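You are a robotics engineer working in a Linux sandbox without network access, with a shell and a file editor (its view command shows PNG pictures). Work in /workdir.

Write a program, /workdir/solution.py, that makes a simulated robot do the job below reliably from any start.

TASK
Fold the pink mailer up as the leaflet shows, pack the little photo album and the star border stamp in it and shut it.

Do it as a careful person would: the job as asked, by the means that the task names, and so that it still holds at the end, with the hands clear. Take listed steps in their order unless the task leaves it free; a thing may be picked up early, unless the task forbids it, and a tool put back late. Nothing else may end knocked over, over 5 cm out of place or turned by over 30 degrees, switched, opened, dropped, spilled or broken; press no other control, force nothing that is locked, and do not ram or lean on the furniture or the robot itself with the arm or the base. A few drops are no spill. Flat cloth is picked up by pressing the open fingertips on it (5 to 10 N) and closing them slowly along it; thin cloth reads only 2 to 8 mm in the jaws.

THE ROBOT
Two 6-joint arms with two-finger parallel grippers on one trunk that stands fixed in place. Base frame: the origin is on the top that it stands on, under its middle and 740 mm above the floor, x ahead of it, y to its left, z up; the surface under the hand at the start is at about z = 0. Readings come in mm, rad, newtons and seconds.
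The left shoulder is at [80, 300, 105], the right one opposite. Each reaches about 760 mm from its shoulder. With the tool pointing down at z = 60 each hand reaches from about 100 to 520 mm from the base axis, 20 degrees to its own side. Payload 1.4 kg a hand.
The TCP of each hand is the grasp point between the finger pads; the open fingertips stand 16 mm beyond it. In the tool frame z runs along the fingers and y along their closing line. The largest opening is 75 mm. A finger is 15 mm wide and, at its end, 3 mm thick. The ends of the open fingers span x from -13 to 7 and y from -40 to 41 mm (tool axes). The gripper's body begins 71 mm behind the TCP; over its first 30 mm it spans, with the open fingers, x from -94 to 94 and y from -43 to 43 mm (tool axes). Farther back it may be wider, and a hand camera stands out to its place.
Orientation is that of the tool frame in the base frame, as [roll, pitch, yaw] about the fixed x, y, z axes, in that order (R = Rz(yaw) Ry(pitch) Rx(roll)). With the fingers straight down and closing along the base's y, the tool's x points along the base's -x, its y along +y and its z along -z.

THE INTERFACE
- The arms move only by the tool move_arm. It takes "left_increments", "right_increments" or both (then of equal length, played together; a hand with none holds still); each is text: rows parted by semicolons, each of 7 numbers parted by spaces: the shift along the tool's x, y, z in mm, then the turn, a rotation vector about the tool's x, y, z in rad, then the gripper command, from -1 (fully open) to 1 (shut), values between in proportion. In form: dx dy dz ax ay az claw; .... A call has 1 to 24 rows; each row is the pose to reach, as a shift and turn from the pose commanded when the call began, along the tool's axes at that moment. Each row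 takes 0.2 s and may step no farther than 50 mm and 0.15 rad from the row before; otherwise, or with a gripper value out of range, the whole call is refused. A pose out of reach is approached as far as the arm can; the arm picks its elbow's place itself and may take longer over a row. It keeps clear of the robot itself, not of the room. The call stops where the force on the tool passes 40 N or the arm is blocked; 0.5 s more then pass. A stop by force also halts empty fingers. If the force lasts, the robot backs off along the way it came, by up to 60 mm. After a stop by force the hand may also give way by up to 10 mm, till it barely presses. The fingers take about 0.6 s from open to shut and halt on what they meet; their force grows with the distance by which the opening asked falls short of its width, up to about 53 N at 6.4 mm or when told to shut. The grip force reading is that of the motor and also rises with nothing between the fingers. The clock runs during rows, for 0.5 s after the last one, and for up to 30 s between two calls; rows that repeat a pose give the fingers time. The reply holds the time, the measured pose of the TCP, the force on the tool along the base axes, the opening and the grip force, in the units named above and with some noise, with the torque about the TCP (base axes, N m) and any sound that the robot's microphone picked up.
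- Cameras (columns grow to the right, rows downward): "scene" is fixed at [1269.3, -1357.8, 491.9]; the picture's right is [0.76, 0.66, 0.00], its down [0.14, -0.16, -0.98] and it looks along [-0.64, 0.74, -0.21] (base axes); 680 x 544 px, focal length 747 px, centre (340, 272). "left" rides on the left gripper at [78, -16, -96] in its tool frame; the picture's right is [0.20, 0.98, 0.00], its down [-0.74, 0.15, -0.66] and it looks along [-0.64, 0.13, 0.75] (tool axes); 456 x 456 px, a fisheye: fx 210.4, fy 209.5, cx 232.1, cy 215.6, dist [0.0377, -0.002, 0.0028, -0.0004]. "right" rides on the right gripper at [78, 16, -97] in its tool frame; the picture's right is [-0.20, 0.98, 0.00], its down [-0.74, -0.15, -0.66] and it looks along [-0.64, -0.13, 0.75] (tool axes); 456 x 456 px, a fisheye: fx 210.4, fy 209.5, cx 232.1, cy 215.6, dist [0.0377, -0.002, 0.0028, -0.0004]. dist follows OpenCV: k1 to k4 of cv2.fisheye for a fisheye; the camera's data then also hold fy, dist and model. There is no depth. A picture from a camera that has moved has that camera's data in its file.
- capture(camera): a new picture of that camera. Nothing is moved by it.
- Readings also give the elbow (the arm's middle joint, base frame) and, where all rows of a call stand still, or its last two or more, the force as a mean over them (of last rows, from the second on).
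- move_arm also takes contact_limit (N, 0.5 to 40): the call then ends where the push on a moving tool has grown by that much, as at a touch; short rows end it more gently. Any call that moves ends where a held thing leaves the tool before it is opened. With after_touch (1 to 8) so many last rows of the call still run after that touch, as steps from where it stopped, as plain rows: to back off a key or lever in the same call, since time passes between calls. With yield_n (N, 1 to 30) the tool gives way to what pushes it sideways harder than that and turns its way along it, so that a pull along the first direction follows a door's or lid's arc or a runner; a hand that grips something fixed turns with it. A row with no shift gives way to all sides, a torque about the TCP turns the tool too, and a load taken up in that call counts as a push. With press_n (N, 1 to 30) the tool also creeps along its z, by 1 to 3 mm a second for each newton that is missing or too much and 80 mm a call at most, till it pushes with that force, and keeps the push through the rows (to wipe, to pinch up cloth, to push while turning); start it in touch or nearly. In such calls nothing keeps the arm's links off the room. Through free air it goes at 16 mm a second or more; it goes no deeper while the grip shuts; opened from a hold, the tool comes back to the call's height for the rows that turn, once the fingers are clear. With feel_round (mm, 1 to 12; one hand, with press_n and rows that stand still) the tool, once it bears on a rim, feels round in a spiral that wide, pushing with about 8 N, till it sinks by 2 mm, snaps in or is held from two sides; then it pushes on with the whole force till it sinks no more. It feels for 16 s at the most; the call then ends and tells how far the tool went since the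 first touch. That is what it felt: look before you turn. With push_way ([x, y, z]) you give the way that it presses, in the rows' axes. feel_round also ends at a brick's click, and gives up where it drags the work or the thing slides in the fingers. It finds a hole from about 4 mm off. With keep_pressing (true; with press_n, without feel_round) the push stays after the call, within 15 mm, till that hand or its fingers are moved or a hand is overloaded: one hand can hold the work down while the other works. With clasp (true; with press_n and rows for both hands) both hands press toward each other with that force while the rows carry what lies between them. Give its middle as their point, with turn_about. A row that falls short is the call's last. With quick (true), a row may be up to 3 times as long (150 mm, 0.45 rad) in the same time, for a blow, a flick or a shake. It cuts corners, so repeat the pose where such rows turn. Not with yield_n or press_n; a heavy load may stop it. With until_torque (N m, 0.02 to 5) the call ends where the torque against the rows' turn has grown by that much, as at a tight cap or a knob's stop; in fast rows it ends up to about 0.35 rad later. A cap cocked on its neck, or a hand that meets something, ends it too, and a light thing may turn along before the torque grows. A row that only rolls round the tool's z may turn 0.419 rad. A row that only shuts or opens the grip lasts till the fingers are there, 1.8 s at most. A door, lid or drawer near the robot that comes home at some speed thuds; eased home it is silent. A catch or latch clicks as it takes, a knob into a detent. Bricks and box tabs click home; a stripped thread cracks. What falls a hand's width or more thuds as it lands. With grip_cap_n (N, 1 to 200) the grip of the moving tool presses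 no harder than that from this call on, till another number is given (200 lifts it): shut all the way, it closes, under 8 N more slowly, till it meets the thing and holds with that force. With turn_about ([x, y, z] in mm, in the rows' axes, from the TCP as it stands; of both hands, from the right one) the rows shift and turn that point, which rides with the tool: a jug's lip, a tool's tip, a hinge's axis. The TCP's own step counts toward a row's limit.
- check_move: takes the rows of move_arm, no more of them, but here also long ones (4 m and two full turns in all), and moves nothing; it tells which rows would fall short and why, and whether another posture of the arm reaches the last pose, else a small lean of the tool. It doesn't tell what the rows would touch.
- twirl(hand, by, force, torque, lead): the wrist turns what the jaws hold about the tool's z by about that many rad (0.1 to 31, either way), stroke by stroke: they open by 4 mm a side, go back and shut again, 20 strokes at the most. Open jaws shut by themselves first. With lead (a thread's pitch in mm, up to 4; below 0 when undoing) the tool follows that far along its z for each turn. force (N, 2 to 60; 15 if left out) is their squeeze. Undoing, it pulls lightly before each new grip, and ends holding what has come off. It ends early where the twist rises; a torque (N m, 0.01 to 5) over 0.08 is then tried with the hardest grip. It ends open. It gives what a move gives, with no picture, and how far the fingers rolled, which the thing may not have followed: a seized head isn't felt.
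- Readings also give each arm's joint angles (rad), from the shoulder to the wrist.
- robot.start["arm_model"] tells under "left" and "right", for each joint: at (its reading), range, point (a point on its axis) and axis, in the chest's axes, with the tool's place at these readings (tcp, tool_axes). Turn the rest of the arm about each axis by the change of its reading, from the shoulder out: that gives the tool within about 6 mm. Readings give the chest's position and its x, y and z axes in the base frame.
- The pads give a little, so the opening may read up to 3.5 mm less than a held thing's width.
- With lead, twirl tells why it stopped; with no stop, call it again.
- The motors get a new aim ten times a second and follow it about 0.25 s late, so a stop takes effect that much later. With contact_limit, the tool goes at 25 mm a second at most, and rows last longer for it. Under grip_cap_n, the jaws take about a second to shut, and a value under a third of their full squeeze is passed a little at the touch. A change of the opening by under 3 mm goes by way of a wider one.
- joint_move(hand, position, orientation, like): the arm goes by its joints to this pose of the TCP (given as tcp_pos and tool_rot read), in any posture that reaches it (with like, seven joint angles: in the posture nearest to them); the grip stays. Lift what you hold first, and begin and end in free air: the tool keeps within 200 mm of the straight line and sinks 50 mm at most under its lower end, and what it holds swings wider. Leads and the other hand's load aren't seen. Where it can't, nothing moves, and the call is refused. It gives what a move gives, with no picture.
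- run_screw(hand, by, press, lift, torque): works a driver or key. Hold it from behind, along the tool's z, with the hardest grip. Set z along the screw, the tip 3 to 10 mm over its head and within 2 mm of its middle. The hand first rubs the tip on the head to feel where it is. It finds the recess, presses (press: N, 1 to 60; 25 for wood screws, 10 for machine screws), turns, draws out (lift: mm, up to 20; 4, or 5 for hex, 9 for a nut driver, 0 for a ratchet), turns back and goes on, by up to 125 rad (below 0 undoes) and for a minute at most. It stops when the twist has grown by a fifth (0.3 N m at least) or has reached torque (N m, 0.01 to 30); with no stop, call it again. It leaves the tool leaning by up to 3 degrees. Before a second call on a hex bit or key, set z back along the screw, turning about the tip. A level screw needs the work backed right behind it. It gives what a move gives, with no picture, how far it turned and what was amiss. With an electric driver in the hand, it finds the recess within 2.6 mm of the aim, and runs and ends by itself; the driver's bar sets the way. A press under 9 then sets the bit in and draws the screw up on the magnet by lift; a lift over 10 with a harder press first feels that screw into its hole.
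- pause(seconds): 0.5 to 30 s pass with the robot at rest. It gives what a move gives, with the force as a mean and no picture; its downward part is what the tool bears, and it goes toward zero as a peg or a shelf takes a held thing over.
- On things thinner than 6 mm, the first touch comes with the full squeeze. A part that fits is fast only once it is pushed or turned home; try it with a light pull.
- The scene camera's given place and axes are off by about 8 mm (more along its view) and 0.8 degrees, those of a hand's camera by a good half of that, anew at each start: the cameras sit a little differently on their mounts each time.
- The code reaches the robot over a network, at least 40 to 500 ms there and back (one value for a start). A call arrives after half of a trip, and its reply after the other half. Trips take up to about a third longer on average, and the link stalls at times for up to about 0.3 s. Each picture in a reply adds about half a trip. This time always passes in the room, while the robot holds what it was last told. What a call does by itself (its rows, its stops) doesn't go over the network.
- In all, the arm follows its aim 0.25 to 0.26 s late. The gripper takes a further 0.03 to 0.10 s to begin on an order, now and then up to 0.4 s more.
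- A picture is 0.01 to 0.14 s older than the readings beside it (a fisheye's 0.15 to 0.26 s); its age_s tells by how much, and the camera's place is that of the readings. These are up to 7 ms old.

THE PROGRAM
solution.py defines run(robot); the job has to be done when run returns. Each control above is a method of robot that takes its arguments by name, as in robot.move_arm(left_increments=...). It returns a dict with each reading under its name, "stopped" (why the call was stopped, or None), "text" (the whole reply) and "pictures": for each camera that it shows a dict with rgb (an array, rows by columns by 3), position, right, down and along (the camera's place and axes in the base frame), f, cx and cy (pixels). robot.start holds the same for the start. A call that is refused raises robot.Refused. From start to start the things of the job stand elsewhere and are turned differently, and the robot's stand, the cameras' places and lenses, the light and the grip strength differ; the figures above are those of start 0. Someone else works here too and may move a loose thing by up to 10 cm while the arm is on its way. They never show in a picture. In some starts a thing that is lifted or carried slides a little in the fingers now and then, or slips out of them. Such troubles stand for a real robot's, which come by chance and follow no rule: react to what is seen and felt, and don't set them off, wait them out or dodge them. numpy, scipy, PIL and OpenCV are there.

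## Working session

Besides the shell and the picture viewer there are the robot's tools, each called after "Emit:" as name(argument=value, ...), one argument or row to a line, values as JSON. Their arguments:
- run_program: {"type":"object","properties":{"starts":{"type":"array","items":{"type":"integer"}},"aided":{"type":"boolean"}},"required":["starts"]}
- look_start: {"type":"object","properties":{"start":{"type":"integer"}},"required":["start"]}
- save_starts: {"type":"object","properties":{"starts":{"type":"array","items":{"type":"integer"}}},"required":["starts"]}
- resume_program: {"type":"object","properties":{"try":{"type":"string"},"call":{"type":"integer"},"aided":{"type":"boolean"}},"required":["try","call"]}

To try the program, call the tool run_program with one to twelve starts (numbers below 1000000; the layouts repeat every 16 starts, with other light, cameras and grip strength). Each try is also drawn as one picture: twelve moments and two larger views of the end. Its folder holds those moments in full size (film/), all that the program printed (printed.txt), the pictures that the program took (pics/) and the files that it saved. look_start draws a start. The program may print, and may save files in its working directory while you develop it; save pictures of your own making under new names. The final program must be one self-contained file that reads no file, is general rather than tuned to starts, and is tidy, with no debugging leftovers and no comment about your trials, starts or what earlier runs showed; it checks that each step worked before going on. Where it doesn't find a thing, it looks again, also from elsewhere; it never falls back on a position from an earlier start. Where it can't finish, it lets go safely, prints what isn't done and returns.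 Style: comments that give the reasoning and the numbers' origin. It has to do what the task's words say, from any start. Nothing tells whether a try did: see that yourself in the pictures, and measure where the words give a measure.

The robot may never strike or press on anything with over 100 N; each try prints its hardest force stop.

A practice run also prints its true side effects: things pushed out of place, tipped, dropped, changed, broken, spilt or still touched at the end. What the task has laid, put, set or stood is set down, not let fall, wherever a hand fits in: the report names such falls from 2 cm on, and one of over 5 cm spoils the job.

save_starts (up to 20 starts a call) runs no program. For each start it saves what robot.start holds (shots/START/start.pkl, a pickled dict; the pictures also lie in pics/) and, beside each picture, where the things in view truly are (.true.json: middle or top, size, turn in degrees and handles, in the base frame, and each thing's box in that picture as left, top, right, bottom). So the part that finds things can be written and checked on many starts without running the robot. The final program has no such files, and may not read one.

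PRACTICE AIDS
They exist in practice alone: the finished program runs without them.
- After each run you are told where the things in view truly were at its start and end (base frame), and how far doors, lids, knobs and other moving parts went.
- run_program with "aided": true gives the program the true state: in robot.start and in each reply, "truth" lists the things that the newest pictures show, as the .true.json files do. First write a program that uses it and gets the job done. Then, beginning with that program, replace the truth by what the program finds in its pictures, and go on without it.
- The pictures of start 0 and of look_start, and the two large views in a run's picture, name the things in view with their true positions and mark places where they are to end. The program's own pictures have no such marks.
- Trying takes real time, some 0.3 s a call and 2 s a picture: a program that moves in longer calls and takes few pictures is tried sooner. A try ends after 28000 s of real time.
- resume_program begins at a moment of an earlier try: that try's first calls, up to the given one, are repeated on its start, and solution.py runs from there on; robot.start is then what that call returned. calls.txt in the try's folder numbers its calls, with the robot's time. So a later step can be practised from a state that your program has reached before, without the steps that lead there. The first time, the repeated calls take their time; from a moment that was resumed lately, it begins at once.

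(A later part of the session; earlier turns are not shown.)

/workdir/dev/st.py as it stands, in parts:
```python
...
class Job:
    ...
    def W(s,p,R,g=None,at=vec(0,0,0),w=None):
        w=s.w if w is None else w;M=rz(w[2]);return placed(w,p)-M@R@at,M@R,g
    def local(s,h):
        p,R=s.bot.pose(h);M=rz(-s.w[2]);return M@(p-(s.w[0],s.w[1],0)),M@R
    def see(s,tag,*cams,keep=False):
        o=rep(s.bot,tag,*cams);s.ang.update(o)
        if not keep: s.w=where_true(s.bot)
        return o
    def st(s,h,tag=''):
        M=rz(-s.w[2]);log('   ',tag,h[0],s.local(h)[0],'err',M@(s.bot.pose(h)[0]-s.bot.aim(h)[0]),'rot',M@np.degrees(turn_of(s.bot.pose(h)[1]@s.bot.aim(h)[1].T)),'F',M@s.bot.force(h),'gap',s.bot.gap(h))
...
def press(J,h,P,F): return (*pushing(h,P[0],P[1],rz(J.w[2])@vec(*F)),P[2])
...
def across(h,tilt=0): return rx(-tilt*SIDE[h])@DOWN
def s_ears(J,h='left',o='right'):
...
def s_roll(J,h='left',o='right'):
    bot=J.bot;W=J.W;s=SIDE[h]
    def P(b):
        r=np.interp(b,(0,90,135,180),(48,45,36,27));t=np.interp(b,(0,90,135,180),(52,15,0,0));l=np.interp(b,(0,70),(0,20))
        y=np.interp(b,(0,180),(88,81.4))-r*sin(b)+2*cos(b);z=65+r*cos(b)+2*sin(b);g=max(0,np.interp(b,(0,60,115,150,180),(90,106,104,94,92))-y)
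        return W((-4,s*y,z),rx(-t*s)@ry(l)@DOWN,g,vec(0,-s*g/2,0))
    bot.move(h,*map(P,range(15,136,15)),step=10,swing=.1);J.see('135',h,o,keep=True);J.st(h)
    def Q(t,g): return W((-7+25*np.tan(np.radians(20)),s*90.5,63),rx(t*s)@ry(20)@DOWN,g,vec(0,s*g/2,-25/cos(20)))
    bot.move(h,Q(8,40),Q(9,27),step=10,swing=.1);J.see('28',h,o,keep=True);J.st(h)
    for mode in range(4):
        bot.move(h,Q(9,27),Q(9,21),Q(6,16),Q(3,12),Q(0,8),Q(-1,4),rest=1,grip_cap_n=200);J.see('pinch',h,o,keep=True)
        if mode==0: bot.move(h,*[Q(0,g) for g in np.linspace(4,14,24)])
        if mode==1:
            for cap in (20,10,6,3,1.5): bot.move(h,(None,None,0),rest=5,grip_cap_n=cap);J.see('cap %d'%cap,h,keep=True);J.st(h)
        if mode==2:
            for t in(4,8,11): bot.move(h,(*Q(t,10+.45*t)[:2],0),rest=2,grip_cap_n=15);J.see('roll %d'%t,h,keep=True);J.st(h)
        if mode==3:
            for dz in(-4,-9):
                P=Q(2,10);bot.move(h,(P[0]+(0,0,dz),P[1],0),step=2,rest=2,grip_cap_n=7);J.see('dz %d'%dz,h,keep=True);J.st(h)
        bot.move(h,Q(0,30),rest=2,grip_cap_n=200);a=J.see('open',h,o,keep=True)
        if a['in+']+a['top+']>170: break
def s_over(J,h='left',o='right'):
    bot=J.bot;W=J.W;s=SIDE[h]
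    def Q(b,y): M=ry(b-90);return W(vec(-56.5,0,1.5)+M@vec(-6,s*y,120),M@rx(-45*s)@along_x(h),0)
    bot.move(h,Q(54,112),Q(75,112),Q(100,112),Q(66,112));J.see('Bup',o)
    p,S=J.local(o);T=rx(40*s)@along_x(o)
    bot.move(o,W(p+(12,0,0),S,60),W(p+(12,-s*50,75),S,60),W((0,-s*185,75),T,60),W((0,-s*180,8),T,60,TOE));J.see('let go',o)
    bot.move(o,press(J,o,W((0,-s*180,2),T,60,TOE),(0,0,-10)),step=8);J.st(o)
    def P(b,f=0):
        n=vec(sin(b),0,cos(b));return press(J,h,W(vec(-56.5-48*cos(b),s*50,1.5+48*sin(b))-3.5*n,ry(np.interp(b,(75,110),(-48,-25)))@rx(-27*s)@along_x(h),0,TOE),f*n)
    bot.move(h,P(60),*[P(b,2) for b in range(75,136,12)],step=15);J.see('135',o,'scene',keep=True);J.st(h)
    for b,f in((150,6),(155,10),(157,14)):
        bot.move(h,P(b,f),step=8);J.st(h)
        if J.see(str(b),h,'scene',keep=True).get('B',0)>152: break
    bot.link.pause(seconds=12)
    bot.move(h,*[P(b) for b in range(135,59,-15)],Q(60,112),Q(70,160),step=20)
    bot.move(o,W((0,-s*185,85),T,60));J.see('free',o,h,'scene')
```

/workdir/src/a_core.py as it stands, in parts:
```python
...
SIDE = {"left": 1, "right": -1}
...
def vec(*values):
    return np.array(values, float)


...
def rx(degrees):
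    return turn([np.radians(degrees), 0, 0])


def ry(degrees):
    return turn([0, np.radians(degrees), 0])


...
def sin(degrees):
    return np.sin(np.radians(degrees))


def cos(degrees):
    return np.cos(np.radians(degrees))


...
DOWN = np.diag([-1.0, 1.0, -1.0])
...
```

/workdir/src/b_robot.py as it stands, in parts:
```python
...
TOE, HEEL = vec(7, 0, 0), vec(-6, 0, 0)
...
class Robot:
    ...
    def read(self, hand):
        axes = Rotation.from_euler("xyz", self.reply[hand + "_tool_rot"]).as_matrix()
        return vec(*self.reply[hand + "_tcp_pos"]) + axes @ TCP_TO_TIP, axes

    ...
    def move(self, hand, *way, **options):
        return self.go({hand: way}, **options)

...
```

```bash
cd /workdir && cat src/c_flat.py src/d_box.py
```

```text
# ---------------------------------------------------------------- the flat blank

CARD = 3.0
# Half of the blank's outline in its own frame (x to the front wall, y along the creases of the
# front and back walls), in mm, measured on top views of it.
OUTLINE = [(118.8, 0), (118.8, 85), (117, 85), (115.5, 112.5), (102, 137), (66, 137), (58.1, 137),
           (58.1, 152), (54.1, 152), (54, 159), (51.4, 220.4), (-51.4, 220.4), (-54, 159), (-54.1, 152),
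           (-58.1, 152), (-58.1, 137), (-66, 137), (-102, 137), (-115.5, 112.5), (-117, 85), (-122, 78),
           (-128.6, 95.5), (-139.6, 109), (-153.5, 120.6), (-168.5, 130.4), (-206.4, 130.4), (-223.3, 77.4),
           (-229, 77), (-229, 71), (-267, 70.5), (-281, 64), (-286, 50), (-286, 0)]
# The sides of that outline that are clean, straight edges with free table beside them.
CLEAN_SIDES = (0, 2, 3, 4, 6, 9, 10, 11, 14, 16, 17, 21, 22, 23, 24, 25)


def outline_samples():
    points, normals = [], []
    for side in (1, -1):
        for i in CLEAN_SIDES:
            a, b = vec(*OUTLINE[i]), vec(*OUTLINE[i + 1])
            length = np.linalg.norm(b - a)
            way = (b - a) / length
            for x, y in a + np.arange(3, length - 2.9, 3)[:, None] * way:
                on_notch, on_tab = y < 13, y > 219 and 18 < abs(x) < 43
                if not (on_notch or on_tab):
                    points.append((x, side * y, CARD))
                    normals.append((way[1], -side * way[0], 0))
    return np.array(points), np.array(normals)


EDGE_POINTS, EDGE_NORMALS = outline_samples()


def placed(where, points):
    """Points of the mailer's frame in the base frame; where is x, y and the turn in degrees."""
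    return np.asarray(points, float) @ rz(where[2]).T + (where[0], where[1], 0)


def top_view(view, xs, ys, z):
    grid = np.stack([*np.meshgrid(xs, ys, indexing="ij"), np.full((len(xs), len(ys)), float(z))], -1)
    pixels = view.pixels(grid).astype(np.float32)
    return cv2.remap(view.rgb, pixels[..., 0], pixels[..., 1], cv2.INTER_LINEAR)


def search_blank(views):
    """Slide and turn the outline over top views: (x, y, turn) and the share of it that is pink."""
    cell, half = 5.0, 62
    xs, ys = np.arange(-260, 800, cell), np.arange(-750, 750, cell)
    votes = 0
    for view in views:
        rgb = top_view(view, xs, ys, CARD)
        bright = rgb.mean(2)
        # Dark pixels are the robot's own parts or lie outside the picture, and so tell nothing.
        votes = votes + np.where(rgb @ (1, -1.7, 0.7) > 0.2 * bright, 1.0, -0.6) * (bright > 55)
    votes, best = np.clip(votes, -1, 1).astype(np.float32), (-1, None)
    shape = np.array([(x, side * y, 0) for side in (1, -1) for x, y in OUTLINE[::side]])
    for angle in range(-90, 91, 3):
        mask = np.zeros((2 * half + 1,) * 2, np.float32)
        cv2.fillPoly(mask, [np.round(placed((0, 0, angle), shape)[:, 1::-1] / cell + half).astype(np.int32)], 1)
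        rim = cv2.dilate(mask, np.ones((9, 9))) - mask
        _, score, _, (j, i) = cv2.minMaxLoc(cv2.matchTemplate(votes, mask - rim, cv2.TM_CCORR))
        best = max(best, (score / (mask + rim).sum(), (xs[i + half], ys[j + half], angle)), key=lambda b: b[0])
    return vec(*best[1]), best[0]


def pink_edges(view, pixels, across, reach):
    """Along each line across, the place where pink ends most sharply, and whether it is a real edge."""
    steps = np.arange(-reach - 2, reach + 2.01, 0.5)
    lines = pixels[:, None] + steps[:, None] * across[:, None]
    pink, bright = view.sample(view.pink, lines), view.sample(view.bright, lines)
    drop = pink[:, :-4] - pink[:, 4:]
    k, i = np.arange(len(pixels)), drop[:, 2:-2].argmax(1) + 2
    before, peak, after = drop[k, i - 1], drop[k, i], drop[k, i + 1]
    offset = steps[i + 2] + 0.5 * np.clip(0.5 * (before - after) / (before - 2 * peak + after - 1e-9), -1, 1)
    beyond = np.minimum(i + 7, len(steps) - 1)
    real = (peak > 10) & (bright[k, beyond] > 0.6 * bright[k, i - 2]) & (pink[k, beyond] < 0.5 * pink[k, i - 1])
    return pixels + offset[:, None] * across, real


def across_edges(view, points, ways, outward, shift):
    """Pixels of edge points and the unit directions across their edges in the picture."""
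    pixels = view.pixels(points, shift)
    across = (view.pixels(points + 0.5 * ways, shift) - pixels)[:, ::-1] * (1, -1)
    across /= np.linalg.norm(across, axis=1, keepdims=True) + 1e-9
    return pixels, across * np.sign(((view.pixels(points + 0.5 * outward, shift) - pixels) * across).sum(1))[:, None]


def fit_camera(view, where, reaches=(24, 16, 10, 6, 4, 3)):
    """The camera's place and axes in the flat blank's frame, or None where the outline doesn't fit."""
    points, outward = placed(where, EDGE_POINTS), EDGE_NORMALS @ rz(where[2]).T
    shift = np.zeros(6)
    for reach in reaches:
        pixels, across = across_edges(view, points, np.cross(outward, (0, 0, 1)), outward, shift)
        found, real = pink_edges(view, pixels, across, reach)
        if real.sum() < 40:
            return None
        fit = least_squares(
            lambda s: np.r_[((view.pixels(points[real], s) - found[real]) * across[real]).sum(1), s / (4, 4, 4, 15, 15, 8)],
            shift, loss="cauchy", f_scale=reach / 6, max_nfev=12)
        shift = fit.x
    if (abs(fit.fun) < 0.8).sum() < max(50, 0.6 * real.sum()):
        return None
    place, axes = view.shifted(shift)
    return rz(-where[2]) @ (place - (where[0], where[1], 0)), rz(-where[2]) @ axes


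def toe_pixel(views):
    """The end of the shut fingers in the picture: what stays dark while the background changes."""
    left, top = 200, 160
    patch = np.percentile([view.rgb[top:top + 70, left:left + 64, 0] for view in views], 75, axis=0)
    darkest = np.minimum.accumulate(patch.min(1) / np.median(patch, axis=1))
    row = np.interp(-(1 + darkest[-1]) / 2, -darkest, np.arange(len(darkest)))
    line = patch[min(int(row) + 3, len(patch) - 1)]
    weight = np.maximum(0, (np.median(line) + line.min()) / 2 - line) + 1e-9
    return vec(left + weight @ np.arange(len(line)) / weight.sum(), top + row)


def calibrate(robot, shots, touches, where, doubt=100):
    """Fit both arms' errors and the blank's place to camera poses, the fingertips' pixels and touches."""
    joints = [inverse(view.arm.side, *view.read) for view, _ in shots]
    loads = [gravity_load(view.arm.side, q) for (view, _), q in zip(shots, joints)]
    toes = {hand: [view for view, _ in shots if view.arm.hand == hand] for hand in HANDS}
    toes = {hand: (views[0], toe_pixel(views)) for hand, views in toes.items() if views}
    spread = np.repeat([2.5, 0.25, 0.4, 4], [6, 6, 3, 3])

    def misfit(x):
        errors = [x[:18] / spread, x[18:36] / spread, (x[36:] - where) / doubt]
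        for i, hand in enumerate(HANDS):
            robot.arms[hand].set_errors(x[18 * i:18 * i + 18])
        for (view, (place, axes)), q, load in zip(shots, joints, loads):
            arm = view.arm
            tip, tool = forward(arm.side, q + arm.offset + arm.give * load)
            seen_tool = rz(x[38]) @ axes @ arm.camera_axes.T
            seen_tip = placed(x[36:], place) - seen_tool @ arm.camera_place
            errors += [(seen_tip - tip) / (1.5, 1.5, 1), np.degrees(turn_of(seen_tool @ tool.T)) / 0.35]
            if view in touches:
                errors.append([((seen_tip + seen_tool @ TOE)[2] - CARD + 0.2) / 0.15])
        for hand, (view, pixel) in toes.items():
            arm = robot.arms[hand]
            toe = view.place + view.axes @ arm.camera_axes.T @ (TOE - arm.camera_place)
            errors.append((view.pixels(toe) - pixel) / 0.3)
        return np.concatenate(errors)

    start = least_squares(misfit, np.r_[np.zeros(36), where], max_nfev=5).x
    fit = least_squares(misfit, start, loss="soft_l1", max_nfev=10)
    misfit(fit.x)
    return fit


# ---------------------------------------------------------------- the folding mailer

def mirrored(half):
    return half + [(x, -y) for x, y in half[::-1]]


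# Each panel: its parent, a point on its crease, the way from the crease into the panel, and its
# corners in the flat blank's frame. The creases lie in the middle of the card's thickness.
PANELS = {
    "base": (None, None, None, mirrored([(56.5, 88.2), (-56.5, 88.2)])),
    "front": ("base", (56.5, 0), (1, 0), mirrored([(118.8, 85), (56.5, 85)])),
    "back": ("base", (-56.5, 0), (-1, 0), mirrored([(-56.5, 85), (-119, 85)])),
    "lid": ("back", (-119, 0), (-1, 0), mirrored([(-119, 77.2), (-229, 77.2)])),
    "flap": ("lid", (-229, 0), (-1, 0), mirrored([(-229, 71), (-267, 70.5), (-281, 64), (-286, 50)])),
}
for _side in (1, -1):
    for _name, _parent, _corners in (
            ("front ear", "front", [(117, 85), (115.5, 112.5), (102, 137), (60.5, 137), (60.5, 85)]),
            ("back ear", "back", [(-60.5, 85), (-60.5, 137), (-102, 137), (-115.5, 112.5), (-117, 85)]),
            ("outer", "base", [(58.1, 88.2), (58.1, 151.3), (-58.1, 151.3), (-58.1, 88.2)]),
            ("top", ("outer", _side), [(54.1, 151.3), (54.1, 158.1), (-54.1, 158.1), (-54.1, 151.3)]),
            ("inner", ("top", _side), [(54, 158.1), (51.4, 220.4), (-51.4, 220.4), (-54, 158.1)]),
            ("wing", "lid", [(-122, 77.2), (-128.6, 95.5), (-139.6, 109), (-153.5, 120.6), (-168.5, 130.4),
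                             (-206.4, 130.4), (-223.3, 77.2)])):
        PANELS[_name, _side] = (_parent, (0, _side * _corners[0][1]), (0, _side),
                                [(x, _side * y) for x, y in _corners[::_side]])


def panel_frames(angles):
    """For each panel the turn and shift that take points of the flat blank to their folded place."""
    frames = {"base": (np.eye(3), np.zeros(3))}
    for name, (parent, point, way, _) in PANELS.items():
        if parent:
            axes, origin = frames[parent]
            fold, pivot = turn(np.radians(angles.get(name, 0)) * vec(way[1], -way[0], 0)), vec(*point, CARD / 2)
            frames[name] = axes @ fold, origin + axes @ (pivot - fold @ pivot)
    return frames
```

```bash
cd /workdir && cat dev/dbg.py dev/cal.py dev/r.sh dev/mk.sh dev/l.sh
```

```text
import pickle,time,sys
np.set_printoptions(precision=1,suppress=True,linewidth=200)
_LOG=open('log.txt','w')
def log(*a):
    _LOG.write(' '.join(str(x) for x in a)+'\n');_LOG.flush()
SHORT={'front wall':'F','back wall':'B','lid':'L'}
for _s,_t in(('right','+'),('left','-')):
    for _n,_k in(('inner wall','in'),('wall top','top'),('outer wall','out'),('front ear','fe'),('back ear','be'),('lid wing','w')): SHORT[_s+' '+_n]=_k+_t
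class Spy:
    """Counts calls, keeps the truth, and logs sounds and shortfalls."""
    def __init__(s,r): s._r=r;s.start=r.start;s.Refused=r.Refused;s.n=0;s.truth=r.start.get('truth') or [];s.caps=[]
    def __getattr__(s,k):
        def f(**a):
            s.n+=1;r=getattr(s._r,k)(**a)
            if r.get('truth'): s.truth=r['truth']
            if k=='capture': s.lastcap=r
            for l in r['text'].split('\n'):
                if not l.startswith(('left_','right_','time','chest','taken','truth')) and 'joints allow' not in l: log('   [%d]'%s.n,l[:200])
            return r
        return f
def truth(bot):
    o={}
    for t in bot.link.truth:
        if t['name']=='pink mailer': o['box']=(*t['centre'],t['yaw']-90,t['tilt'])
        elif 'now' in t: o[SHORT.get(t['name'][12:],t['name'][12:])]=t['now']
    return o
def where_true(bot):
    b=truth(bot)['box'];return vec(b[0],b[1],b[3])
def rep(bot,tag,*cams):
    o={}
    for c in cams:
        v=bot.look(c);o.update(truth(bot))
        cv2.imwrite('v%03d_%s_%s.png'%(bot.link.n,tag.replace(' ','_'),c[0]),v.lens['rgb'][...,::-1])
        pickle.dump(({k:x for k,x in v.lens.items() if k!='rgb'},bot.link.truth,{h:bot.pose(h)+(bot.gap(h),) for h in HANDS},v.place,v.axes),open('v%03d.pkl'%bot.link.n,'wb'))
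    log('[%d]'%bot.link.n,tag,' '.join('%s=%s'%(k,'%.0f'%x if k!='box' else ','.join('%.0f'%y for y in x)) for k,x in sorted(o.items()) if k=='box' or abs(x)>1))
    return o
def show(bot,h,tag=''):
    p,R=bot.pose(h);q,S=bot.aim(h)
    log('  ',tag,h,'at',p,'err',p-q,'F',bot.force(h),'gap',bot.gap(h))
_play=Robot.play
def _play2(s,rows,options):
    ok=_play(s,rows,options)
    if not ok and 'contact_limit' not in options: raise Failed('cut short')
    return ok
Robot.play=_play2
def facing(hand,tip,tilt=0,lean=0,roll=0):
    d=tip-ARM_FOOT*(1,SIDE[hand],1)
    return rz(np.degrees(np.arctan2(d[1],d[0])))@ry(-tilt)@rx(lean)@rz(roll)@DOWN
def park(hand): 
    p=vec(300,SIDE[hand]*230,170);return p,facing(hand,p,10),0
def touch(bot,hand,tip,axes,force=6,top=14):
    z=top
    while z>-16:
        bot.move(hand,(tip+(0,0,z),axes,None),step=15)
        if bot.force(hand)[2]>force: return True
        z-=2.5
def do_cal(bot):
    for h in HANDS: bot.jump(h,*park(h)[:2])
    bot.go({h:[park(h)] for h in HANDS})
    views=[bot.look(c) for c in('left','right','scene')]
    where,score=search_blank(views);log('search',where,score)
    shots=[];touches=[]
    for h in HANDS:
        s=SIDE[h]
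        for (x,y,z),t,l,r in[((-20,200,120),25,0,-50),((110,170,100),15,15,30),((110,-10,70),25,20,60),((30,-70,70),30,-20,20),((-70,-40,90),15,-15,-30),((-60,90,60),-5,15,0),((40,60,130),0,0,75),((10,20,3),10,0,10)]:
            p=placed(where,(x,s*y,z));R=facing(h,p,t,s*l,s*r)
            if z>3: bot.move(h,(p,R,0),rest=1,swing=.14)
            else: touch(bot,h,p,R)
            v=bot.look(h);f=fit_camera(v,where)
            if f: shots.append((v,f))
            else: log('nofit',h,x,y,z)
            if z==3: touches.append(v)
        bot.move(h,(p+(0,0,40),R,0),park(h))
    t=time.process_time();fit=calibrate(bot,shots,touches,where_true(bot),.1)
    log('cal',np.round(fit.x,3).tolist(),fit.cost,time.process_time()-t)
    bot.calx=fit.x
    return fit.x[36:]

import base64
def mark(bot,name,**kw):
    st=dict(calx=bot.calx,sent=bot.sent,opening=bot.opening,kw=kw,n=bot.link.n,reply={k:v for k,v in bot.reply.items() if k not in('pictures','truth')})
    pickle.dump(st,open('mark_%s.pkl'%name,'wb'));log('MARK',name,bot.link.n)
def restore(bot):
    st=pickle.loads(base64.b64decode(STATE));bot.calx=st['calx'];bot.sent=st['sent'];bot.opening=st['opening'];bot.reply=st['reply'];bot.link.n=st['n']
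    for i,h in enumerate(HANDS): bot.arms[h].set_errors(bot.calx[18*i:18*i+18])
    return st['kw']
#!/bin/bash
# usage: dev/r.sh RUNNO:mark|- stage stage ...
cd /workdir; m=$1; shift
echo "def run(robot): stages(robot,$(for s in "$@"; do printf 's_%s,' $s; done))" > /tmp/run.py
if [ "$m" = "-" ]; then dev/mk.sh dev/st.py /tmp/run.py; else M=$(ls runs/${m%:*}*/mark_${m#*:}.pkl) dev/mk.sh dev/st.py /tmp/run.py; fi
#!/bin/bash
# usage: [M=runs/xxx/mark_name.pkl] dev/mk.sh dev/exp.py
cd /workdir; cat src/[a-w]_*.py dev/dbg.py dev/cal.py "$@" > solution.py
if [ -n "$M" ]; then echo "STATE='$(base64 -w0 $M)'" >> solution.py; python3 -c "import pickle;print('call',pickle.load(open('$M','rb'))['n'])"; else echo "STATE=None" >> solution.py; fi
python3 -c "import ast;ast.parse(open('solution.py').read())"; date
#!/bin/bash
cd /workdir; d=$(ls -d runs/* | tail -1); echo $d; grep -v "stops so far" $d/log.txt | cut -c1-${1:-190}; tail -4 $d/printed.txt
```

```bash
cd /workdir && dev/l.sh && cat dev/dry.py dev/geo.py
```

```text
runs/038_start11
== s_roll
[170] 135 B=86 F=87 L=1 be+=90 box=282,-3,2,-3,0 fe+=89 in+=26 out+=88 top+=98 w+=1
     l [-6.6 74.5 44.9] err [-2.5 -2.7  3.9] rot [-1.1  1.   0. ] F [-2.1  1.1  2.4] gap 42.0
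[173] 28 B=86 F=87 L=1 be+=90 box=282,-3,2,-2,0 fe+=90 in+=54 out+=90 top+=98 w+=1
     l [-10.1  80.5  39.6] err [-3.1 -0.6  3.4] rot [-0.4  0.8 -0.2] F [-2.9  2.4  0.9] gap 26.9
[176] pinch B=86 F=87 L=1 be+=90 box=282,-3,2,-2,0 fe+=90 in+=111 out+=90 top+=69 w+=1
[180] open B=86 F=87 be+=89 box=282,-3,2,-2,0 fe+=89 in+=77 out+=89 top+=68 w+=1
[183] pinch B=86 F=87 be+=90 box=282,-3,2,-2,0 fe+=90 in+=115 out+=90 top+=65 w+=1
[185] cap 20 B=86 F=87 be+=90 box=282,-3,2,-2,0 fe+=90 in+=115 out+=90 top+=65 w+=1
     l [-8.1 87.3 39.6] err [-1.  -0.8  1.5] rot [-0.1  0.2  0.5] F [ 3.6 -3.8  2. ] gap 8.4
[187] cap 10 B=86 F=87 be+=90 box=282,-3,2,-2,0 fe+=90 in+=115 out+=90 top+=65 w+=1
     l [-8.2 87.3 39.6] err [-1.1 -0.8  1.5] rot [-0.1  0.2  0.5] F [ 2.8 -3.5  2.4] gap 8.4
[189] cap 6 B=86 F=87 be+=90 box=282,-3,2,-2,0 fe+=90 in+=115 out+=90 top+=65 w+=1
     l [-8.1 87.4 39.6] err [-1.  -0.7  1.5] rot [-0.1  0.2  0.5] F [ 3.1 -2.3  2.4] gap 8.4
[191] cap 3 B=86 F=87 be+=90 box=282,-3,2,-2,0 fe+=90 in+=115 out+=90 top+=64 w+=1
     l [-8.1 87.5 39.6] err [-1.  -0.6  1.5] rot [-0.1  0.2  0.5] F [ 1.8 -1.4  1.5] gap 8.4
[193] cap 1 B=86 F=87 be+=90 box=282,-3,2,-2,0 fe+=90 in+=115 out+=90 top+=64 w+=1
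     l [-8.2 87.5 39.6] err [-1.1 -0.6  1.5] rot [-0.1  0.2  0.5] F [ 2.8 -2.7  1.7] gap 8.4
[196] open B=86 F=87 be+=89 box=282,-3,2,-2,0 fe+=89 in+=82 out+=89 top+=64 w+=1
[199] pinch B=86 F=87 be+=90 box=282,-3,2,-2,0 fe+=90 in+=119 out+=90 top+=61 w+=1
[201] roll 4 B=86 F=87 be+=90 box=282,-2,2,-3,0 fe+=90 in+=113 out+=90 top+=67 w+=1
     l [-7.6 86.8 38.9] err [-0.6  0.4  1.2] rot [-0.5  0.2 -0.6] F [ 3.2 -0.8  4.6] gap 9.0
[203] roll 8 B=86 F=87 be+=90 box=282,-2,2,-3,0 fe+=90 in+=108 out+=90 top+=72 w+=1
     l [-7.5 87.2 38.5] err [-0.5 -0.   1.2] rot [-1.   0.3 -0.8] F [-2.2  3.9  1.6] gap 10.6
[205] roll 11 B=86 F=87 be+=90 box=282,-2,2,-3,0 fe+=90 in+=104 out+=90 top+=76 w+=1
     l [-7.2 87.9 38.9] err [-0.8  0.3  2.3] rot [-1.1  0.5 -0.8] F [-1.2  4.8  2.1] gap 12.0
[208] open B=86 F=87 be+=90 box=282,-2,2,-3,0 fe+=90 in+=104 out+=90 top+=76 w+=1
MARK roll 208
"""Dry run of solution.py against an ideal robot: prints joint margins, arm distances per call."""
import os,sys
exec(open('/workdir/dev/geo.py').read())
os.makedirs('/tmp/dry',exist_ok=True);os.chdir('/tmp/dry')
exec(open('/workdir/solution.py').read())
_log=log
def log(*a):
    if a[0] in('==','FAIL'): print(*a)
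class Fake:
    Refused=Exception
    start={h+k:v for h in HANDS for k,v in(('_tcp_pos',[300,300*SIDE[h],130]),('_tool_rot',[3.14,0,3.14]),('_opening',75),('_contact_force',[0,0,0]))}
    def pause(s,**a): return {'text':''}
Robot.read=lambda s,h:s.sent[h] if hasattr(s,'sent') else (vec(300,300*SIDE[h],130),DOWN)
Robot.gap=lambda s,h:max(2.6,s.opening[h]) if hasattr(s,'opening') else 75
def play(s,rows,options):
    s.link.n+=1;worst={};near=(999,);low=(999,);wr=999;mast=(999,)
    for i in range(len(next(iter(rows.values())))):
        for h in rows:
            tip,R,g=rows[h][i];s.sent[h]=s.arms[h].command_for(tip,R);s.opening[h]=g
            worst[h]=min(worst.get(h,(999,)),(*margin(h,tip,R),i))
        if i%2 and i<len(rows[h])-1: continue
        S={h:shapes(h,*s.aim(h),s.opening[h]) for h in HANDS}
        near=min(near,min((round(dist(u,v)),a,b,i) for a,u in S['left'].items() for b,v in S['right'].items()))
        low=min(low,min((round(v[:,2].min()),h,a,i) for h in rows for a,v in S[h].items() if a[:3]!='fin'))
        mast=min(mast,min((round(dist(v,m)),h,a,i) for h in rows for a,v in S[h].items() if a not in('upper','fore') for m in(S[h]['upper'],cyl((60,300*SIDE[h],0),(60,300*SIDE[h],130),45),cyl((-10,0,0),(-10,0,85),55,16),cyl((-10,0,80),(-110,0,500),20))))
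        wr=min(wr,np.linalg.norm(np.subtract(*[s.aim(h)[0]-s.aim(h)[1]@vec(44,0,167) for h in HANDS])))
    o=['%s J%d %.0f @%d'%(h[0],m[1],m[0],m[2]) for h,m in worst.items() if m[0]<6]
    if near[0]<25: o.append('arms %s'%(near,))
    if low[0]<8: o.append('table %s'%(low,))
    if mast[0]<28: o.append('mast %s'%(mast,))
    f=sys._getframe()
    while f.f_code.co_name in('play','go','move'): f=f.f_back
    if o: print('[%d]'%s.link.n,f.f_code.co_name,f.f_lineno-f.f_code.co_firstlineno,*o)
    return 24
Robot.play=play
def see(s,tag,*c,keep=False,**k): s.bot.link.n+=len(c);return dict(s.ang)
Job.see=see;DRY=True
run(Fake())
import glob,itertools,pickle,json
for f in sorted(glob.glob('/workdir/src/[a-w]_*.py')): exec(open(f).read())
from scipy.spatial import ConvexHull
np.set_printoptions(precision=1,suppress=True,linewidth=200)
def box(x,y,z): return np.array(list(itertools.product(x,y,z)),float)
def cyl(a,b,r,n=10):
    a,b=vec(*a),vec(*b);d=(b-a)/np.linalg.norm(b-a);u=np.cross(d,(.3,.5,.81));u/=np.linalg.norm(u);v=np.cross(d,u)
    return np.array([p+r*(u*np.cos(t)+v*np.sin(t)) for p in(a,b) for t in np.arange(n)*2*np.pi/n])
def shapes(hand,tip,R,g):
    s=SIDE[hand];S={}
    for k in(1,-1):
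        f=np.vstack([box((-6,7),(0,2.5),[0]),box((-34,7),(0,8),[-28]),box((-55,7),(0,17),[-51]),box((-55,7),(0,22),[-64])])
        S['fin%+d'%k]=(f+(0,g/2,0))*(1,k,1)
        S['arm%+d'%k]=(np.vstack([box((-55,0),(0,10),[-51]),box((-97,0),(0,10),[-64])])+(0,g/2,0))*(1,k,1)
    S['body']=box((-94,7),(-45,45),(-68,-94));S['plug']=box((-94,-70),(-15,15),(-90,-118))
    S['motor']=cyl((-44,0,-90),(-44,0,-200),30)
    S['j5']=cyl((-44,0,-182),(-44,0,-183),32)
    S['stalk']=cyl((-15,0,-122),(78,-16*s,-117),5)
    S['cam']=box((70,98),(-16*s-14,-16*s+12),(-105,-133))
    S={k:v@R.T+tip for k,v in S.items()}
    q=inverse(s,tip,R);pl=turn([0,0,-s*q[0]]);sl=vec(q[1],q[1]+q[2]-FOREARM_BEND,q[1]+q[2]+q[3]);P=[ARM_FOOT*(1,s,1)+pl@vec(20,0,105)]
    for l,a in zip((UPPER_ARM,FOREARM,WRIST_LINK),sl): P.append(P[-1]+pl@vec(l*np.sin(a),0,l*np.cos(a)))
    out=pl@vec(-np.cos(sl[2]),0,np.sin(sl[2]))
    S['j5']=cyl(P[3]+30*out,P[3]+90*out,31)
    S['j4']=cyl(P[2]-35*pl[:,1],P[2]+35*pl[:,1],32)
    up=pl@vec(-np.cos(sl[1]+FOREARM_BEND),0,np.sin(sl[1]+FOREARM_BEND))
    S['fore']=cyl(P[1]+60*up,P[2],30);S['upper']=cyl(P[0],P[1],35)
    return S
def slabs(where,ang):
    o={}
    for n,(A,b) in panel_frames(ang).items():
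        c=np.array([(x,y,z) for z in(0,3) for x,y in PANELS[n][3]]);o[n]=placed(where,c@A.T+b)
    return o
from scipy.optimize import nnls
def dist(A,B):
    """Distance of two convex hulls; negative depth where they overlap."""
    ca,cb=A.mean(0),B.mean(0);lo=np.linalg.norm(ca-cb)-np.linalg.norm(A-ca,axis=1).max()-np.linalg.norm(B-cb,axis=1).max()
    if lo>40: return lo
    M=np.zeros((5,len(A)+len(B)));M[:3]=np.vstack([A-ca,-(B-ca)]).T;M[3,:len(A)]=1e4;M[4,len(A):]=1e4
    d=nnls(M,vec(0,0,0,1e4,1e4))[1]
    if d>.02: return d
    return ConvexHull((A[:,None]-B[None]).reshape(-1,3)).equations[:,3].max()
def margin(hand,tip,R):
    q=inverse(SIDE[hand],tip,R);m=np.degrees(np.minimum(q-JOINT_LOW,JOINT_HIGH-q))
    if np.linalg.norm(forward(SIDE[hand],q)[0]-tip)>1: return -99,0
    return m.min(),m.argmin()+1
def nm(n): return n if isinstance(n,str) else n[0].replace('front ','f').replace('back ','b')+'+-'[n[1]<0]
import re
def report(where,ang,poses,lim=8,tag='',skip='^$'):
    B=slabs(where,ang);B['mast']=cyl((-10,0,0),(-10,0,85),55,16);B['pole']=cyl((-10,0,80),(-110,0,500),20);B['leaflet']=box((-300,-100),(-600,600),(0,300));SS={h:shapes(h,*p) for h,p in poses.items()};o=[]
    for h,S in SS.items():
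        m,j=margin(h,*poses[h][:2])
        if m<8: o.append('%s J%d %.0f'%(h[0],j,m))
        for k,v in S.items():
            if v[:,2].min()<lim and not k.startswith('fin'): o.append('%s.%s/table %.0f'%(h[0],k,v[:,2].min()))
            for n,b in B.items():
                d=dist(v,b)
                if d<lim: o.append('%s.%s/%s %.0f'%(h[0],k,nm(n),d))
    if len(SS)==2:
        d,a,b=min((dist(u,v),a,b) for a,u in SS['left'].items() for b,v in SS['right'].items())
        w=np.linalg.norm(np.subtract(*[p[0]-p[1]@vec(44,0,167) for p in poses.values()]))
        o.append('| arms %s/%s %.0f wr %.0f'%(a,b,d,w))
    print(tag,' '.join(x for x in o if not re.search(skip,x)))
def along_x(h): return rz(-90*SIDE[h])@DOWN
def Wp(w,p,R,g=0,at=vec(0,0,0)): M=rz(w[2]);return placed(w,p)-M@R@at,M@R,g
def overlay(im,view,S,col,sc=1):
    for v in S.values():
        p=view.pixels(v)*sc+(sc-1)/2
        if abs(p).max()<5000: cv2.polylines(im,[cv2.convexHull(np.round(p).astype(np.int32))],True,col,1,cv2.LINE_AA)
```

```bash
cd /workdir && ls runs/038_start11 runs/038_start11/film && ls shots/11 shots/11/pics && cat shots/11/pics/*scene.true.json | head -80
```

```text
runs/038_start11:
calls.txt
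film
film.png
log.txt
mark_roll.pkl
pics
printed.txt
solution.py
v169.pkl
v169_135_l.png
v170.pkl
v170_135_r.png
v172.pkl
v172_28_l.png
v173.pkl
v173_28_r.png
v175.pkl
v175_pinch_l.png
v176.pkl
v176_pinch_r.png
v179.pkl
v179_open_l.png
v180.pkl
v180_open_r.png
v182.pkl
v182_pinch_l.png
v183.pkl
v183_pinch_r.png
v185.pkl
v185_cap_20_l.png
v187.pkl
v187_cap_10_l.png
v189.pkl
v189_cap_6_l.png
v191.pkl
v191_cap_3_l.png
v193.pkl
v193_cap_1_l.png
v195.pkl
v195_open_l.png
v196.pkl
v196_open_r.png
v198.pkl
v198_pinch_l.png
v199.pkl
v199_pinch_r.png
v201.pkl
v201_roll_4_l.png
v203.pkl
v203_roll_8_l.png
v205.pkl
v205_roll_11_l.png
v207.pkl
v207_open_l.png
v208.pkl
v208_open_r.png

runs/038_start11/film:
00_293s.png
01_293s.png
02_293s.png
03_293s.png
04_293s.png
05_309s.png
06_309s.png
07_327s.png
08_327s.png
09_327s.png
10_334s.png
11_334s.png
shots/11:
pics
start.pkl

shots/11/pics:
000_left.json
000_left.png
000_left.true.json
000_right.json
000_right.png
000_right.true.json
000_scene.json
000_scene.png
000_scene.true.json
{"time_s": 0.0, "things": [{"name": "pink mailer", "centre": [224.0, -24.0, 2.0], "size": [176.0, 113.0, 3.0], "yaw": 68.0, "tilt": 0, "foot_top_z": [0.0, 3.0], "box": [277, 316, 393, 354]}, {"name": "little photo album", "centre": [201.0, -413.0, 10.0], "size": [121.0, 52.0, 20.0], "yaw": 134.0, "tilt": 0, "foot_top_z": [0.0, 20.0], "box": [79, 373, 152, 431]}, {"name": "pink mailer inside", "top": [220.0, -22.0, 3.0], "size": [132.0, 86.0], "yaw": 68.0}, {"name": "star border stamp", "centre": [283.0, 299.0, 11.0], "size": [100.0, 40.0, 21.0], "yaw": 151.0, "tilt": 0, "foot_top_z": [0.0, 21.0], "box": [443, 285, 483, 309]}, {"name": "pink mailer right inner wall", "centre": [295.0, 151.0, 2.0], "handles": [[304.0, 173.0, 2.0]], "moves": "turns", "axis": [0.93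, -0.38, 0.0], "pivot": [284.0, 123.0, 2.0], "now": 0.0, "shut_open": [90.0, 0.0], "box": [398, 309, 453, 332]}, {"name": "pink mailer right wall top", "centre": [282.0, 120.0, 2.0], "moves": "turns", "axis": [0.93, -0.38, 0.0], "pivot": [281.0, 116.0, 2.0], "now": 0.0, "shut_open": [90.0, 0.0], "box": [394, 312, 426, 333]}, {"name": "pink mailer right outer wall", "centre": [269.0, 87.0, 2.0], "moves": "turns", "axis": [0.93, -0.38, 0.0], "pivot": [257.0, 58.0, 2.0], "now": -0.0, "shut_open": [90.0, 0.0], "box": [365, 312, 424, 338]}, {"name": "pink mailer right front ear", "centre": [345.0, 45.0, 2.0], "handles": [[349.0, 65.0, 2.0]], "moves": "turns", "axis": [0.93, -0.38, 0.0], "pivot": [338.0, 21.0, 2.0], "now": -0.0, "shut_open": [90.0, 0.0], "box": [392, 334, 430, 352]}, {"name": "pink mailer right back ear", "centre": [185.0, 111.0, 2.0], "handles": [[196.0, 127.0, 2.0]], "moves": "turns", "axis": [0.93, -0.38, 0.0], "pivot": [174.0, 89.0, 2.0], "now": 0.0, "shut_open": [90.0, 0.0], "box": [350, 305, 385, 316]}, {"name": "pink mailer left inner wall", "centre": [152.0, -199.0, 2.0], "handles": [[143.0, -220.0, 2.0]], "moves": "turns", "axis": [-0.93, 0.38, 0.0], "pivot": [164.0, -170.0, 2.0], "now": 0.0, "shut_open": [90.0, 0.0], "box": [205, 335, 256, 366]}, {"name": "pink mailer left wall top", "centre": [165.0, -167.0, 2.0], "moves": "turns", "axis": [-0.93, 0.38, 0.0], "pivot": [166.0, -164.0, 2.0], "now": 0.0, "shut_open": [90.0, 0.0], "box": [240, 335, 260, 360]}, {"name": "pink mailer left front ear", "centre": [262.0, -158.0, 2.0], "handles": [[251.0, -175.0, 2.0]], "moves": "turns", "axis": [-0.93, 0.38, 0.0], "pivot": [274.0, -136.0, 2.0], "now": -0.0, "shut_open": [90.0, 0.0], "box": [270, 353, 313, 371]}, {"name": "pink mailer right lid wing", "centre":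 [100.0, 135.0, 2.0], "handles": [[98.0, 161.0, 2.0]], "moves": "turns", "axis": [0.93, -0.38, 0.0], "pivot": [93.0, 113.0, 2.0], "now": 0.0, "shut_open": [90.0, 0.0], "box": [328, 291, 360, 307]}, {"name": "pink mailer left outer wall", "centre": [178.0, -135.0, 2.0], "moves": "turns", "axis": [-0.93, 0.38, 0.0], "pivot": [190.0, -105.0, 2.0], "now": -0.0, "shut_open": [90.0, 0.0], "box": [242, 329, 298, 361]}, {"name": "pink mailer front wall", "centre": [305.0, -57.0, 2.0], "moves": "turns", "axis": [-0.38, -0.93, 0.0], "pivot": [276.0, -45.0, 2.0], "now": 0.0, "shut_open": [90.0, 0.0], "box": [300, 338, 409, 369]}, {"name": "pink mailer back wall", "centre": [142.0, 10.0, 2.0], "moves": "turns", "axis": [0.38, 0.93, 0.0], "pivot": [171.0, -2.0, 2.0], "now": -0.0, "shut_open": [90.0, 0.0], "box": [268, 306, 363, 329]}]}
```

View /workdir/runs/038_start11/film.png

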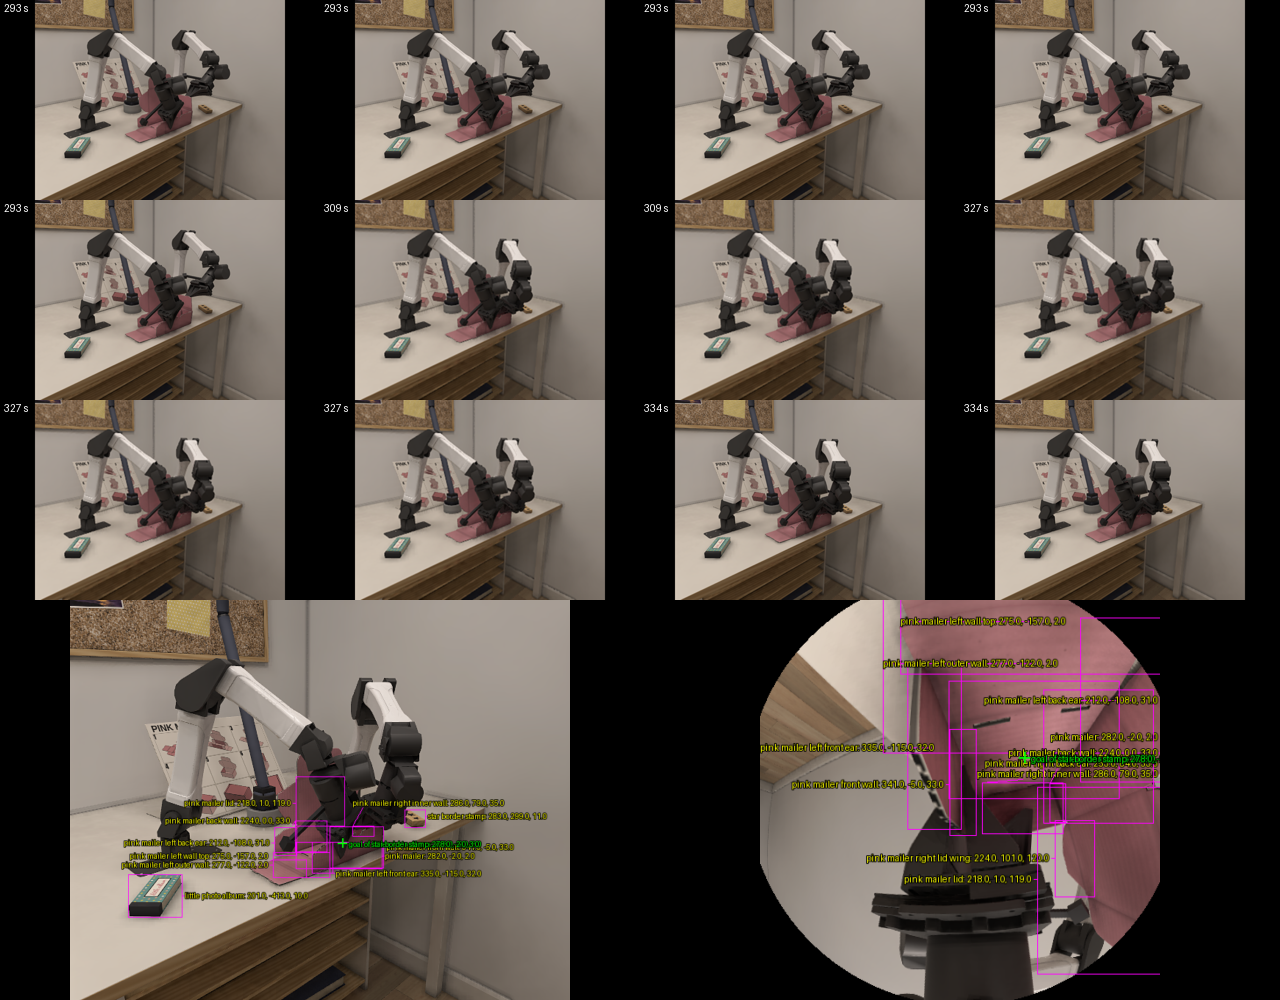

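View /workdir/leaf.png

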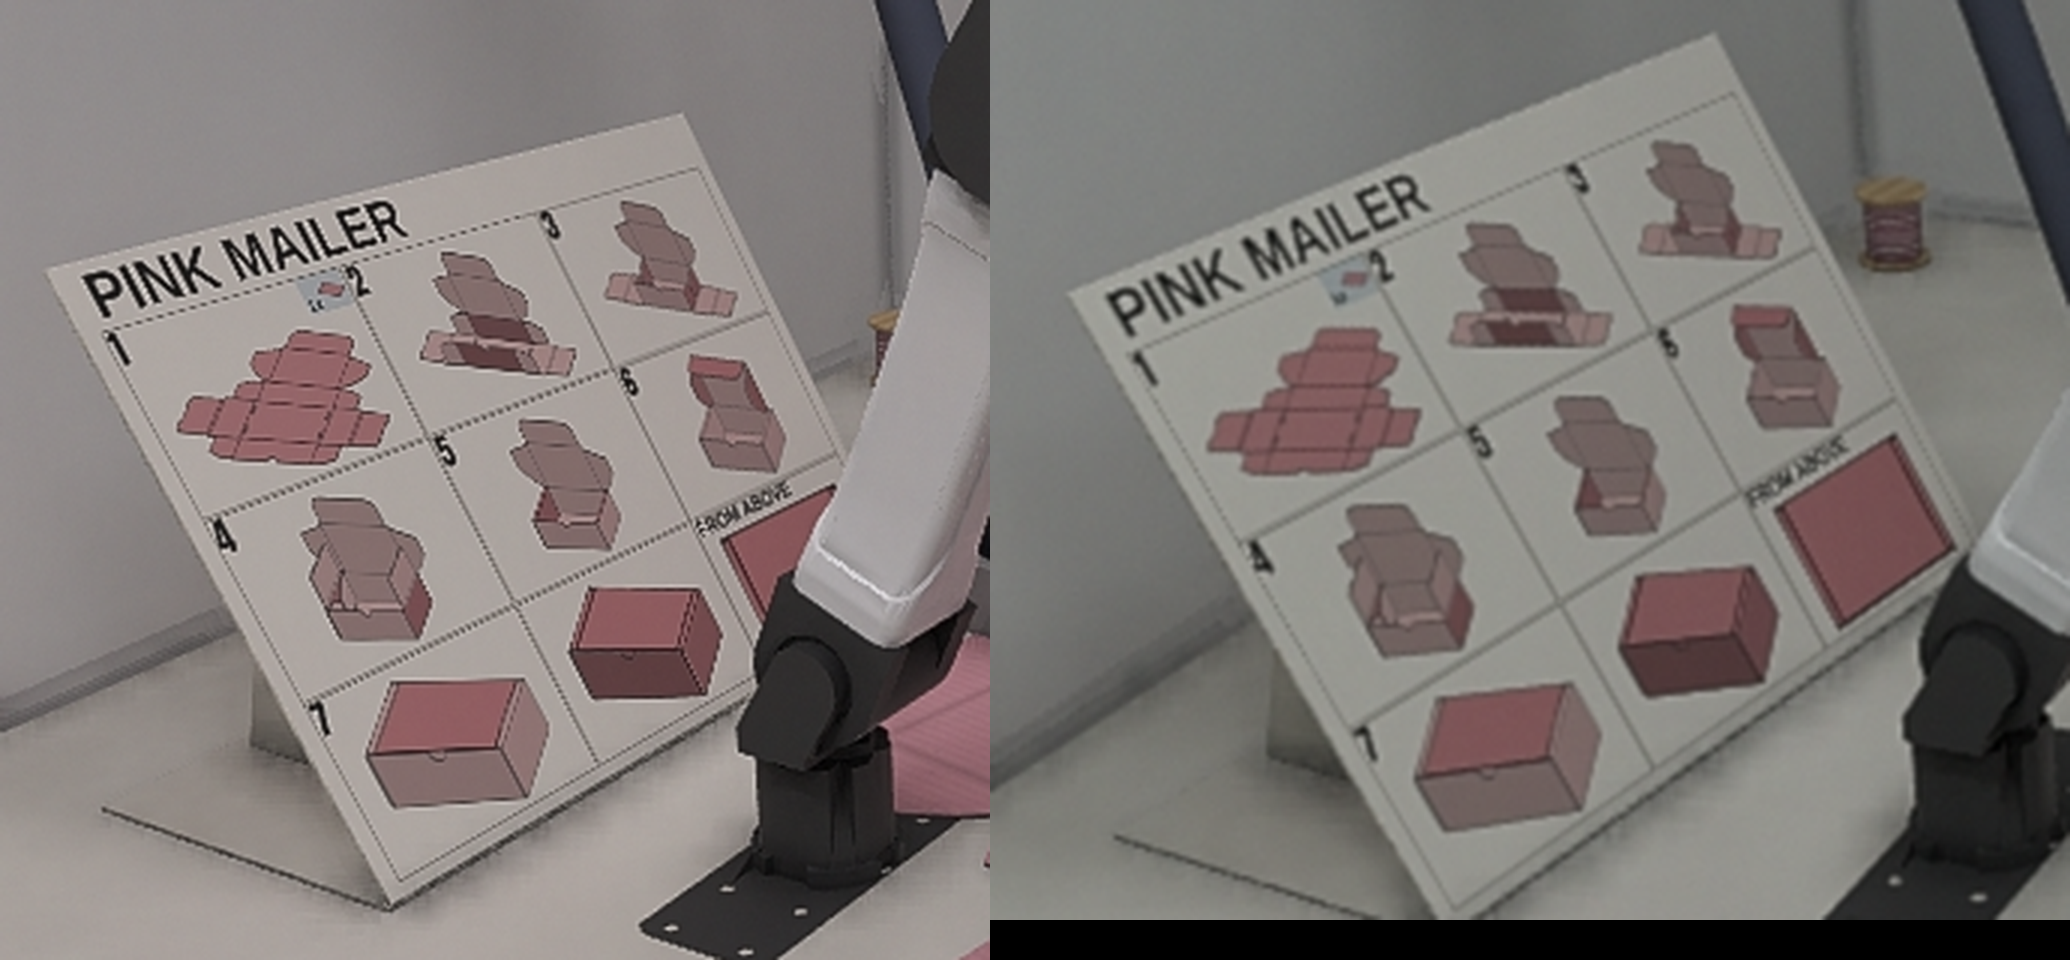

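```bash
cd /workdir && python3 - <<'E'
s=open('dev/st.py').read()
a=s.index("    for mode in range(4):");b=s.index("def s_over")
s=s[:a]+'''    bot.move(h,Q(9,27),Q(9,21),Q(6,16),Q(3,12),Q(0,8),Q(-1,4),rest=1,grip_cap_n=200);J.see('pinch',h,o,keep=True);J.st(h)
    for k in range(2):
        bot.move(h,*[(*Q(t,10+.45*t)[:2],0) for t in (0,4,8,11)],rest=2,grip_cap_n=15);J.see('roll',h,keep=True);J.st(h)
        bot.move(h,Q(6,26),Q(-4,26),rest=1,grip_cap_n=200);J.see('open',h,o,keep=True)
        if k==0: bot.move(h,(*Q(-4,10)[:2],0),rest=2,grip_cap_n=15);J.see('again',h,keep=True);J.st(h)
def s_seat(J,h='left',o='right'):
    bot=J.bot;W=J.W;s=SIDE[h];R=ry(20)@DOWN
    bot.move(h,W((-7,s*84,90),R,26),W((-7,s*84,90),R,0),W((-7,s*84,72),R,0,HEEL))
    for f in (8,16):
        bot.move(h,press(J,h,W((-7,s*84,66),R,0,HEEL),(0,0,-f)),step=4);J.see('seat',h,o,keep=True);J.st(h)
    bot.move(h,W((-7,s*84,90),R,0));J.see('free',h,o)
def wall_hold(J,h,g=0,z=35): return J.W((0,SIDE[h]*84.8,z),DOWN,g)
def s_swap(J,h='left',o='right'):
    bot=J.bot;W=J.W;s=SIDE[h];p,S=J.local(o)
    bot.move(o,W(p+(0,0,2),S),W(p+(0,0,2),S,40),W(p+(0,-s*45,75),S,40),W((0,-s*190,150),S,0));J.see('let go',h)
    bot.move(h,wall_hold(J,h,35,90),wall_hold(J,h,35),wall_hold(J,h),rest=2,grip_cap_n=200);J.see('held',h,o,'scene');J.st(h)
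def s_ears2(J): s_ears(J,'right','left')
def s_raise2(J,h='right',o='left'):
    bot=J.bot;W=J.W;s=SIDE[h];R=across(h,52)
    bot.move(h,W((10,s*250,40),R),W((10,s*250,9),R))
    p,S=J.local(o);M=rx(7*s);c=vec(0,-s*90,0)
    bot.move(o,W(c+M@(p-c)+(0,0,6),M@S));J.see('tipped',o,h,keep=True);J.st(o)
    bot.move(h,W((10,s*203,9),R),step=15)
    bot.move(o,W(p,S),press(J,o,W(p,S),(0,0,-10)));J.see('down',o,h);J.st(o)
    bot.move(h,*[W((0,s*(88.2+112*cos(a)+4*sin(a)),1.5+112*sin(a)-4*cos(a)),R) for a in range(10,91,10)],step=20);J.see('up',h,o,'scene');J.st(h);J.st(o)
def s_roll2(J): s_roll(J,'right','left')
'''+s[b:]
open('dev/st.py','w').write(s)
E
dev/r.sh 035:raise roll seat swap ears2 raise2 roll2; python3 dev/dry.py
```

```text
call 167
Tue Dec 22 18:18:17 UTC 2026
== s_roll
[171] s_roll 8 l J4 2 @2
[174] s_roll 9 l J4 2 @0
[177] s_roll 11 l J4 0 @3
[179] s_roll 12 l J4 2 @0
[184] s_roll 11 l J4 0 @3
[186] s_roll 12 l J4 2 @0
== s_seat
[189] s_seat 2 l J4 -3 @1
[190] s_seat 4 l J4 2 @0
[196] s_seat 5 l J4 -3 @1
== s_swap
[201] s_swap 3 l J4 5 @0
== s_ears2
== s_raise2
== s_roll2
[241] s_roll 8 r J4 4 @2 arms (14, 'j5', 'j4', 2)
[244] s_roll 9 r J4 4 @0 arms (14, 'j5', 'j4', 0)
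[247] s_roll 11 r J4 3 @3 arms (14, 'j5', 'j4', 4)
[249] s_roll 12 r J4 5 @0 arms (18, 'j5', 'j4', 0)
[254] s_roll 11 r J4 3 @3 arms (14, 'j5', 'j4', 4)
[256] s_roll 12 r J4 5 @0 arms (18, 'j5', 'j4', 0)
```

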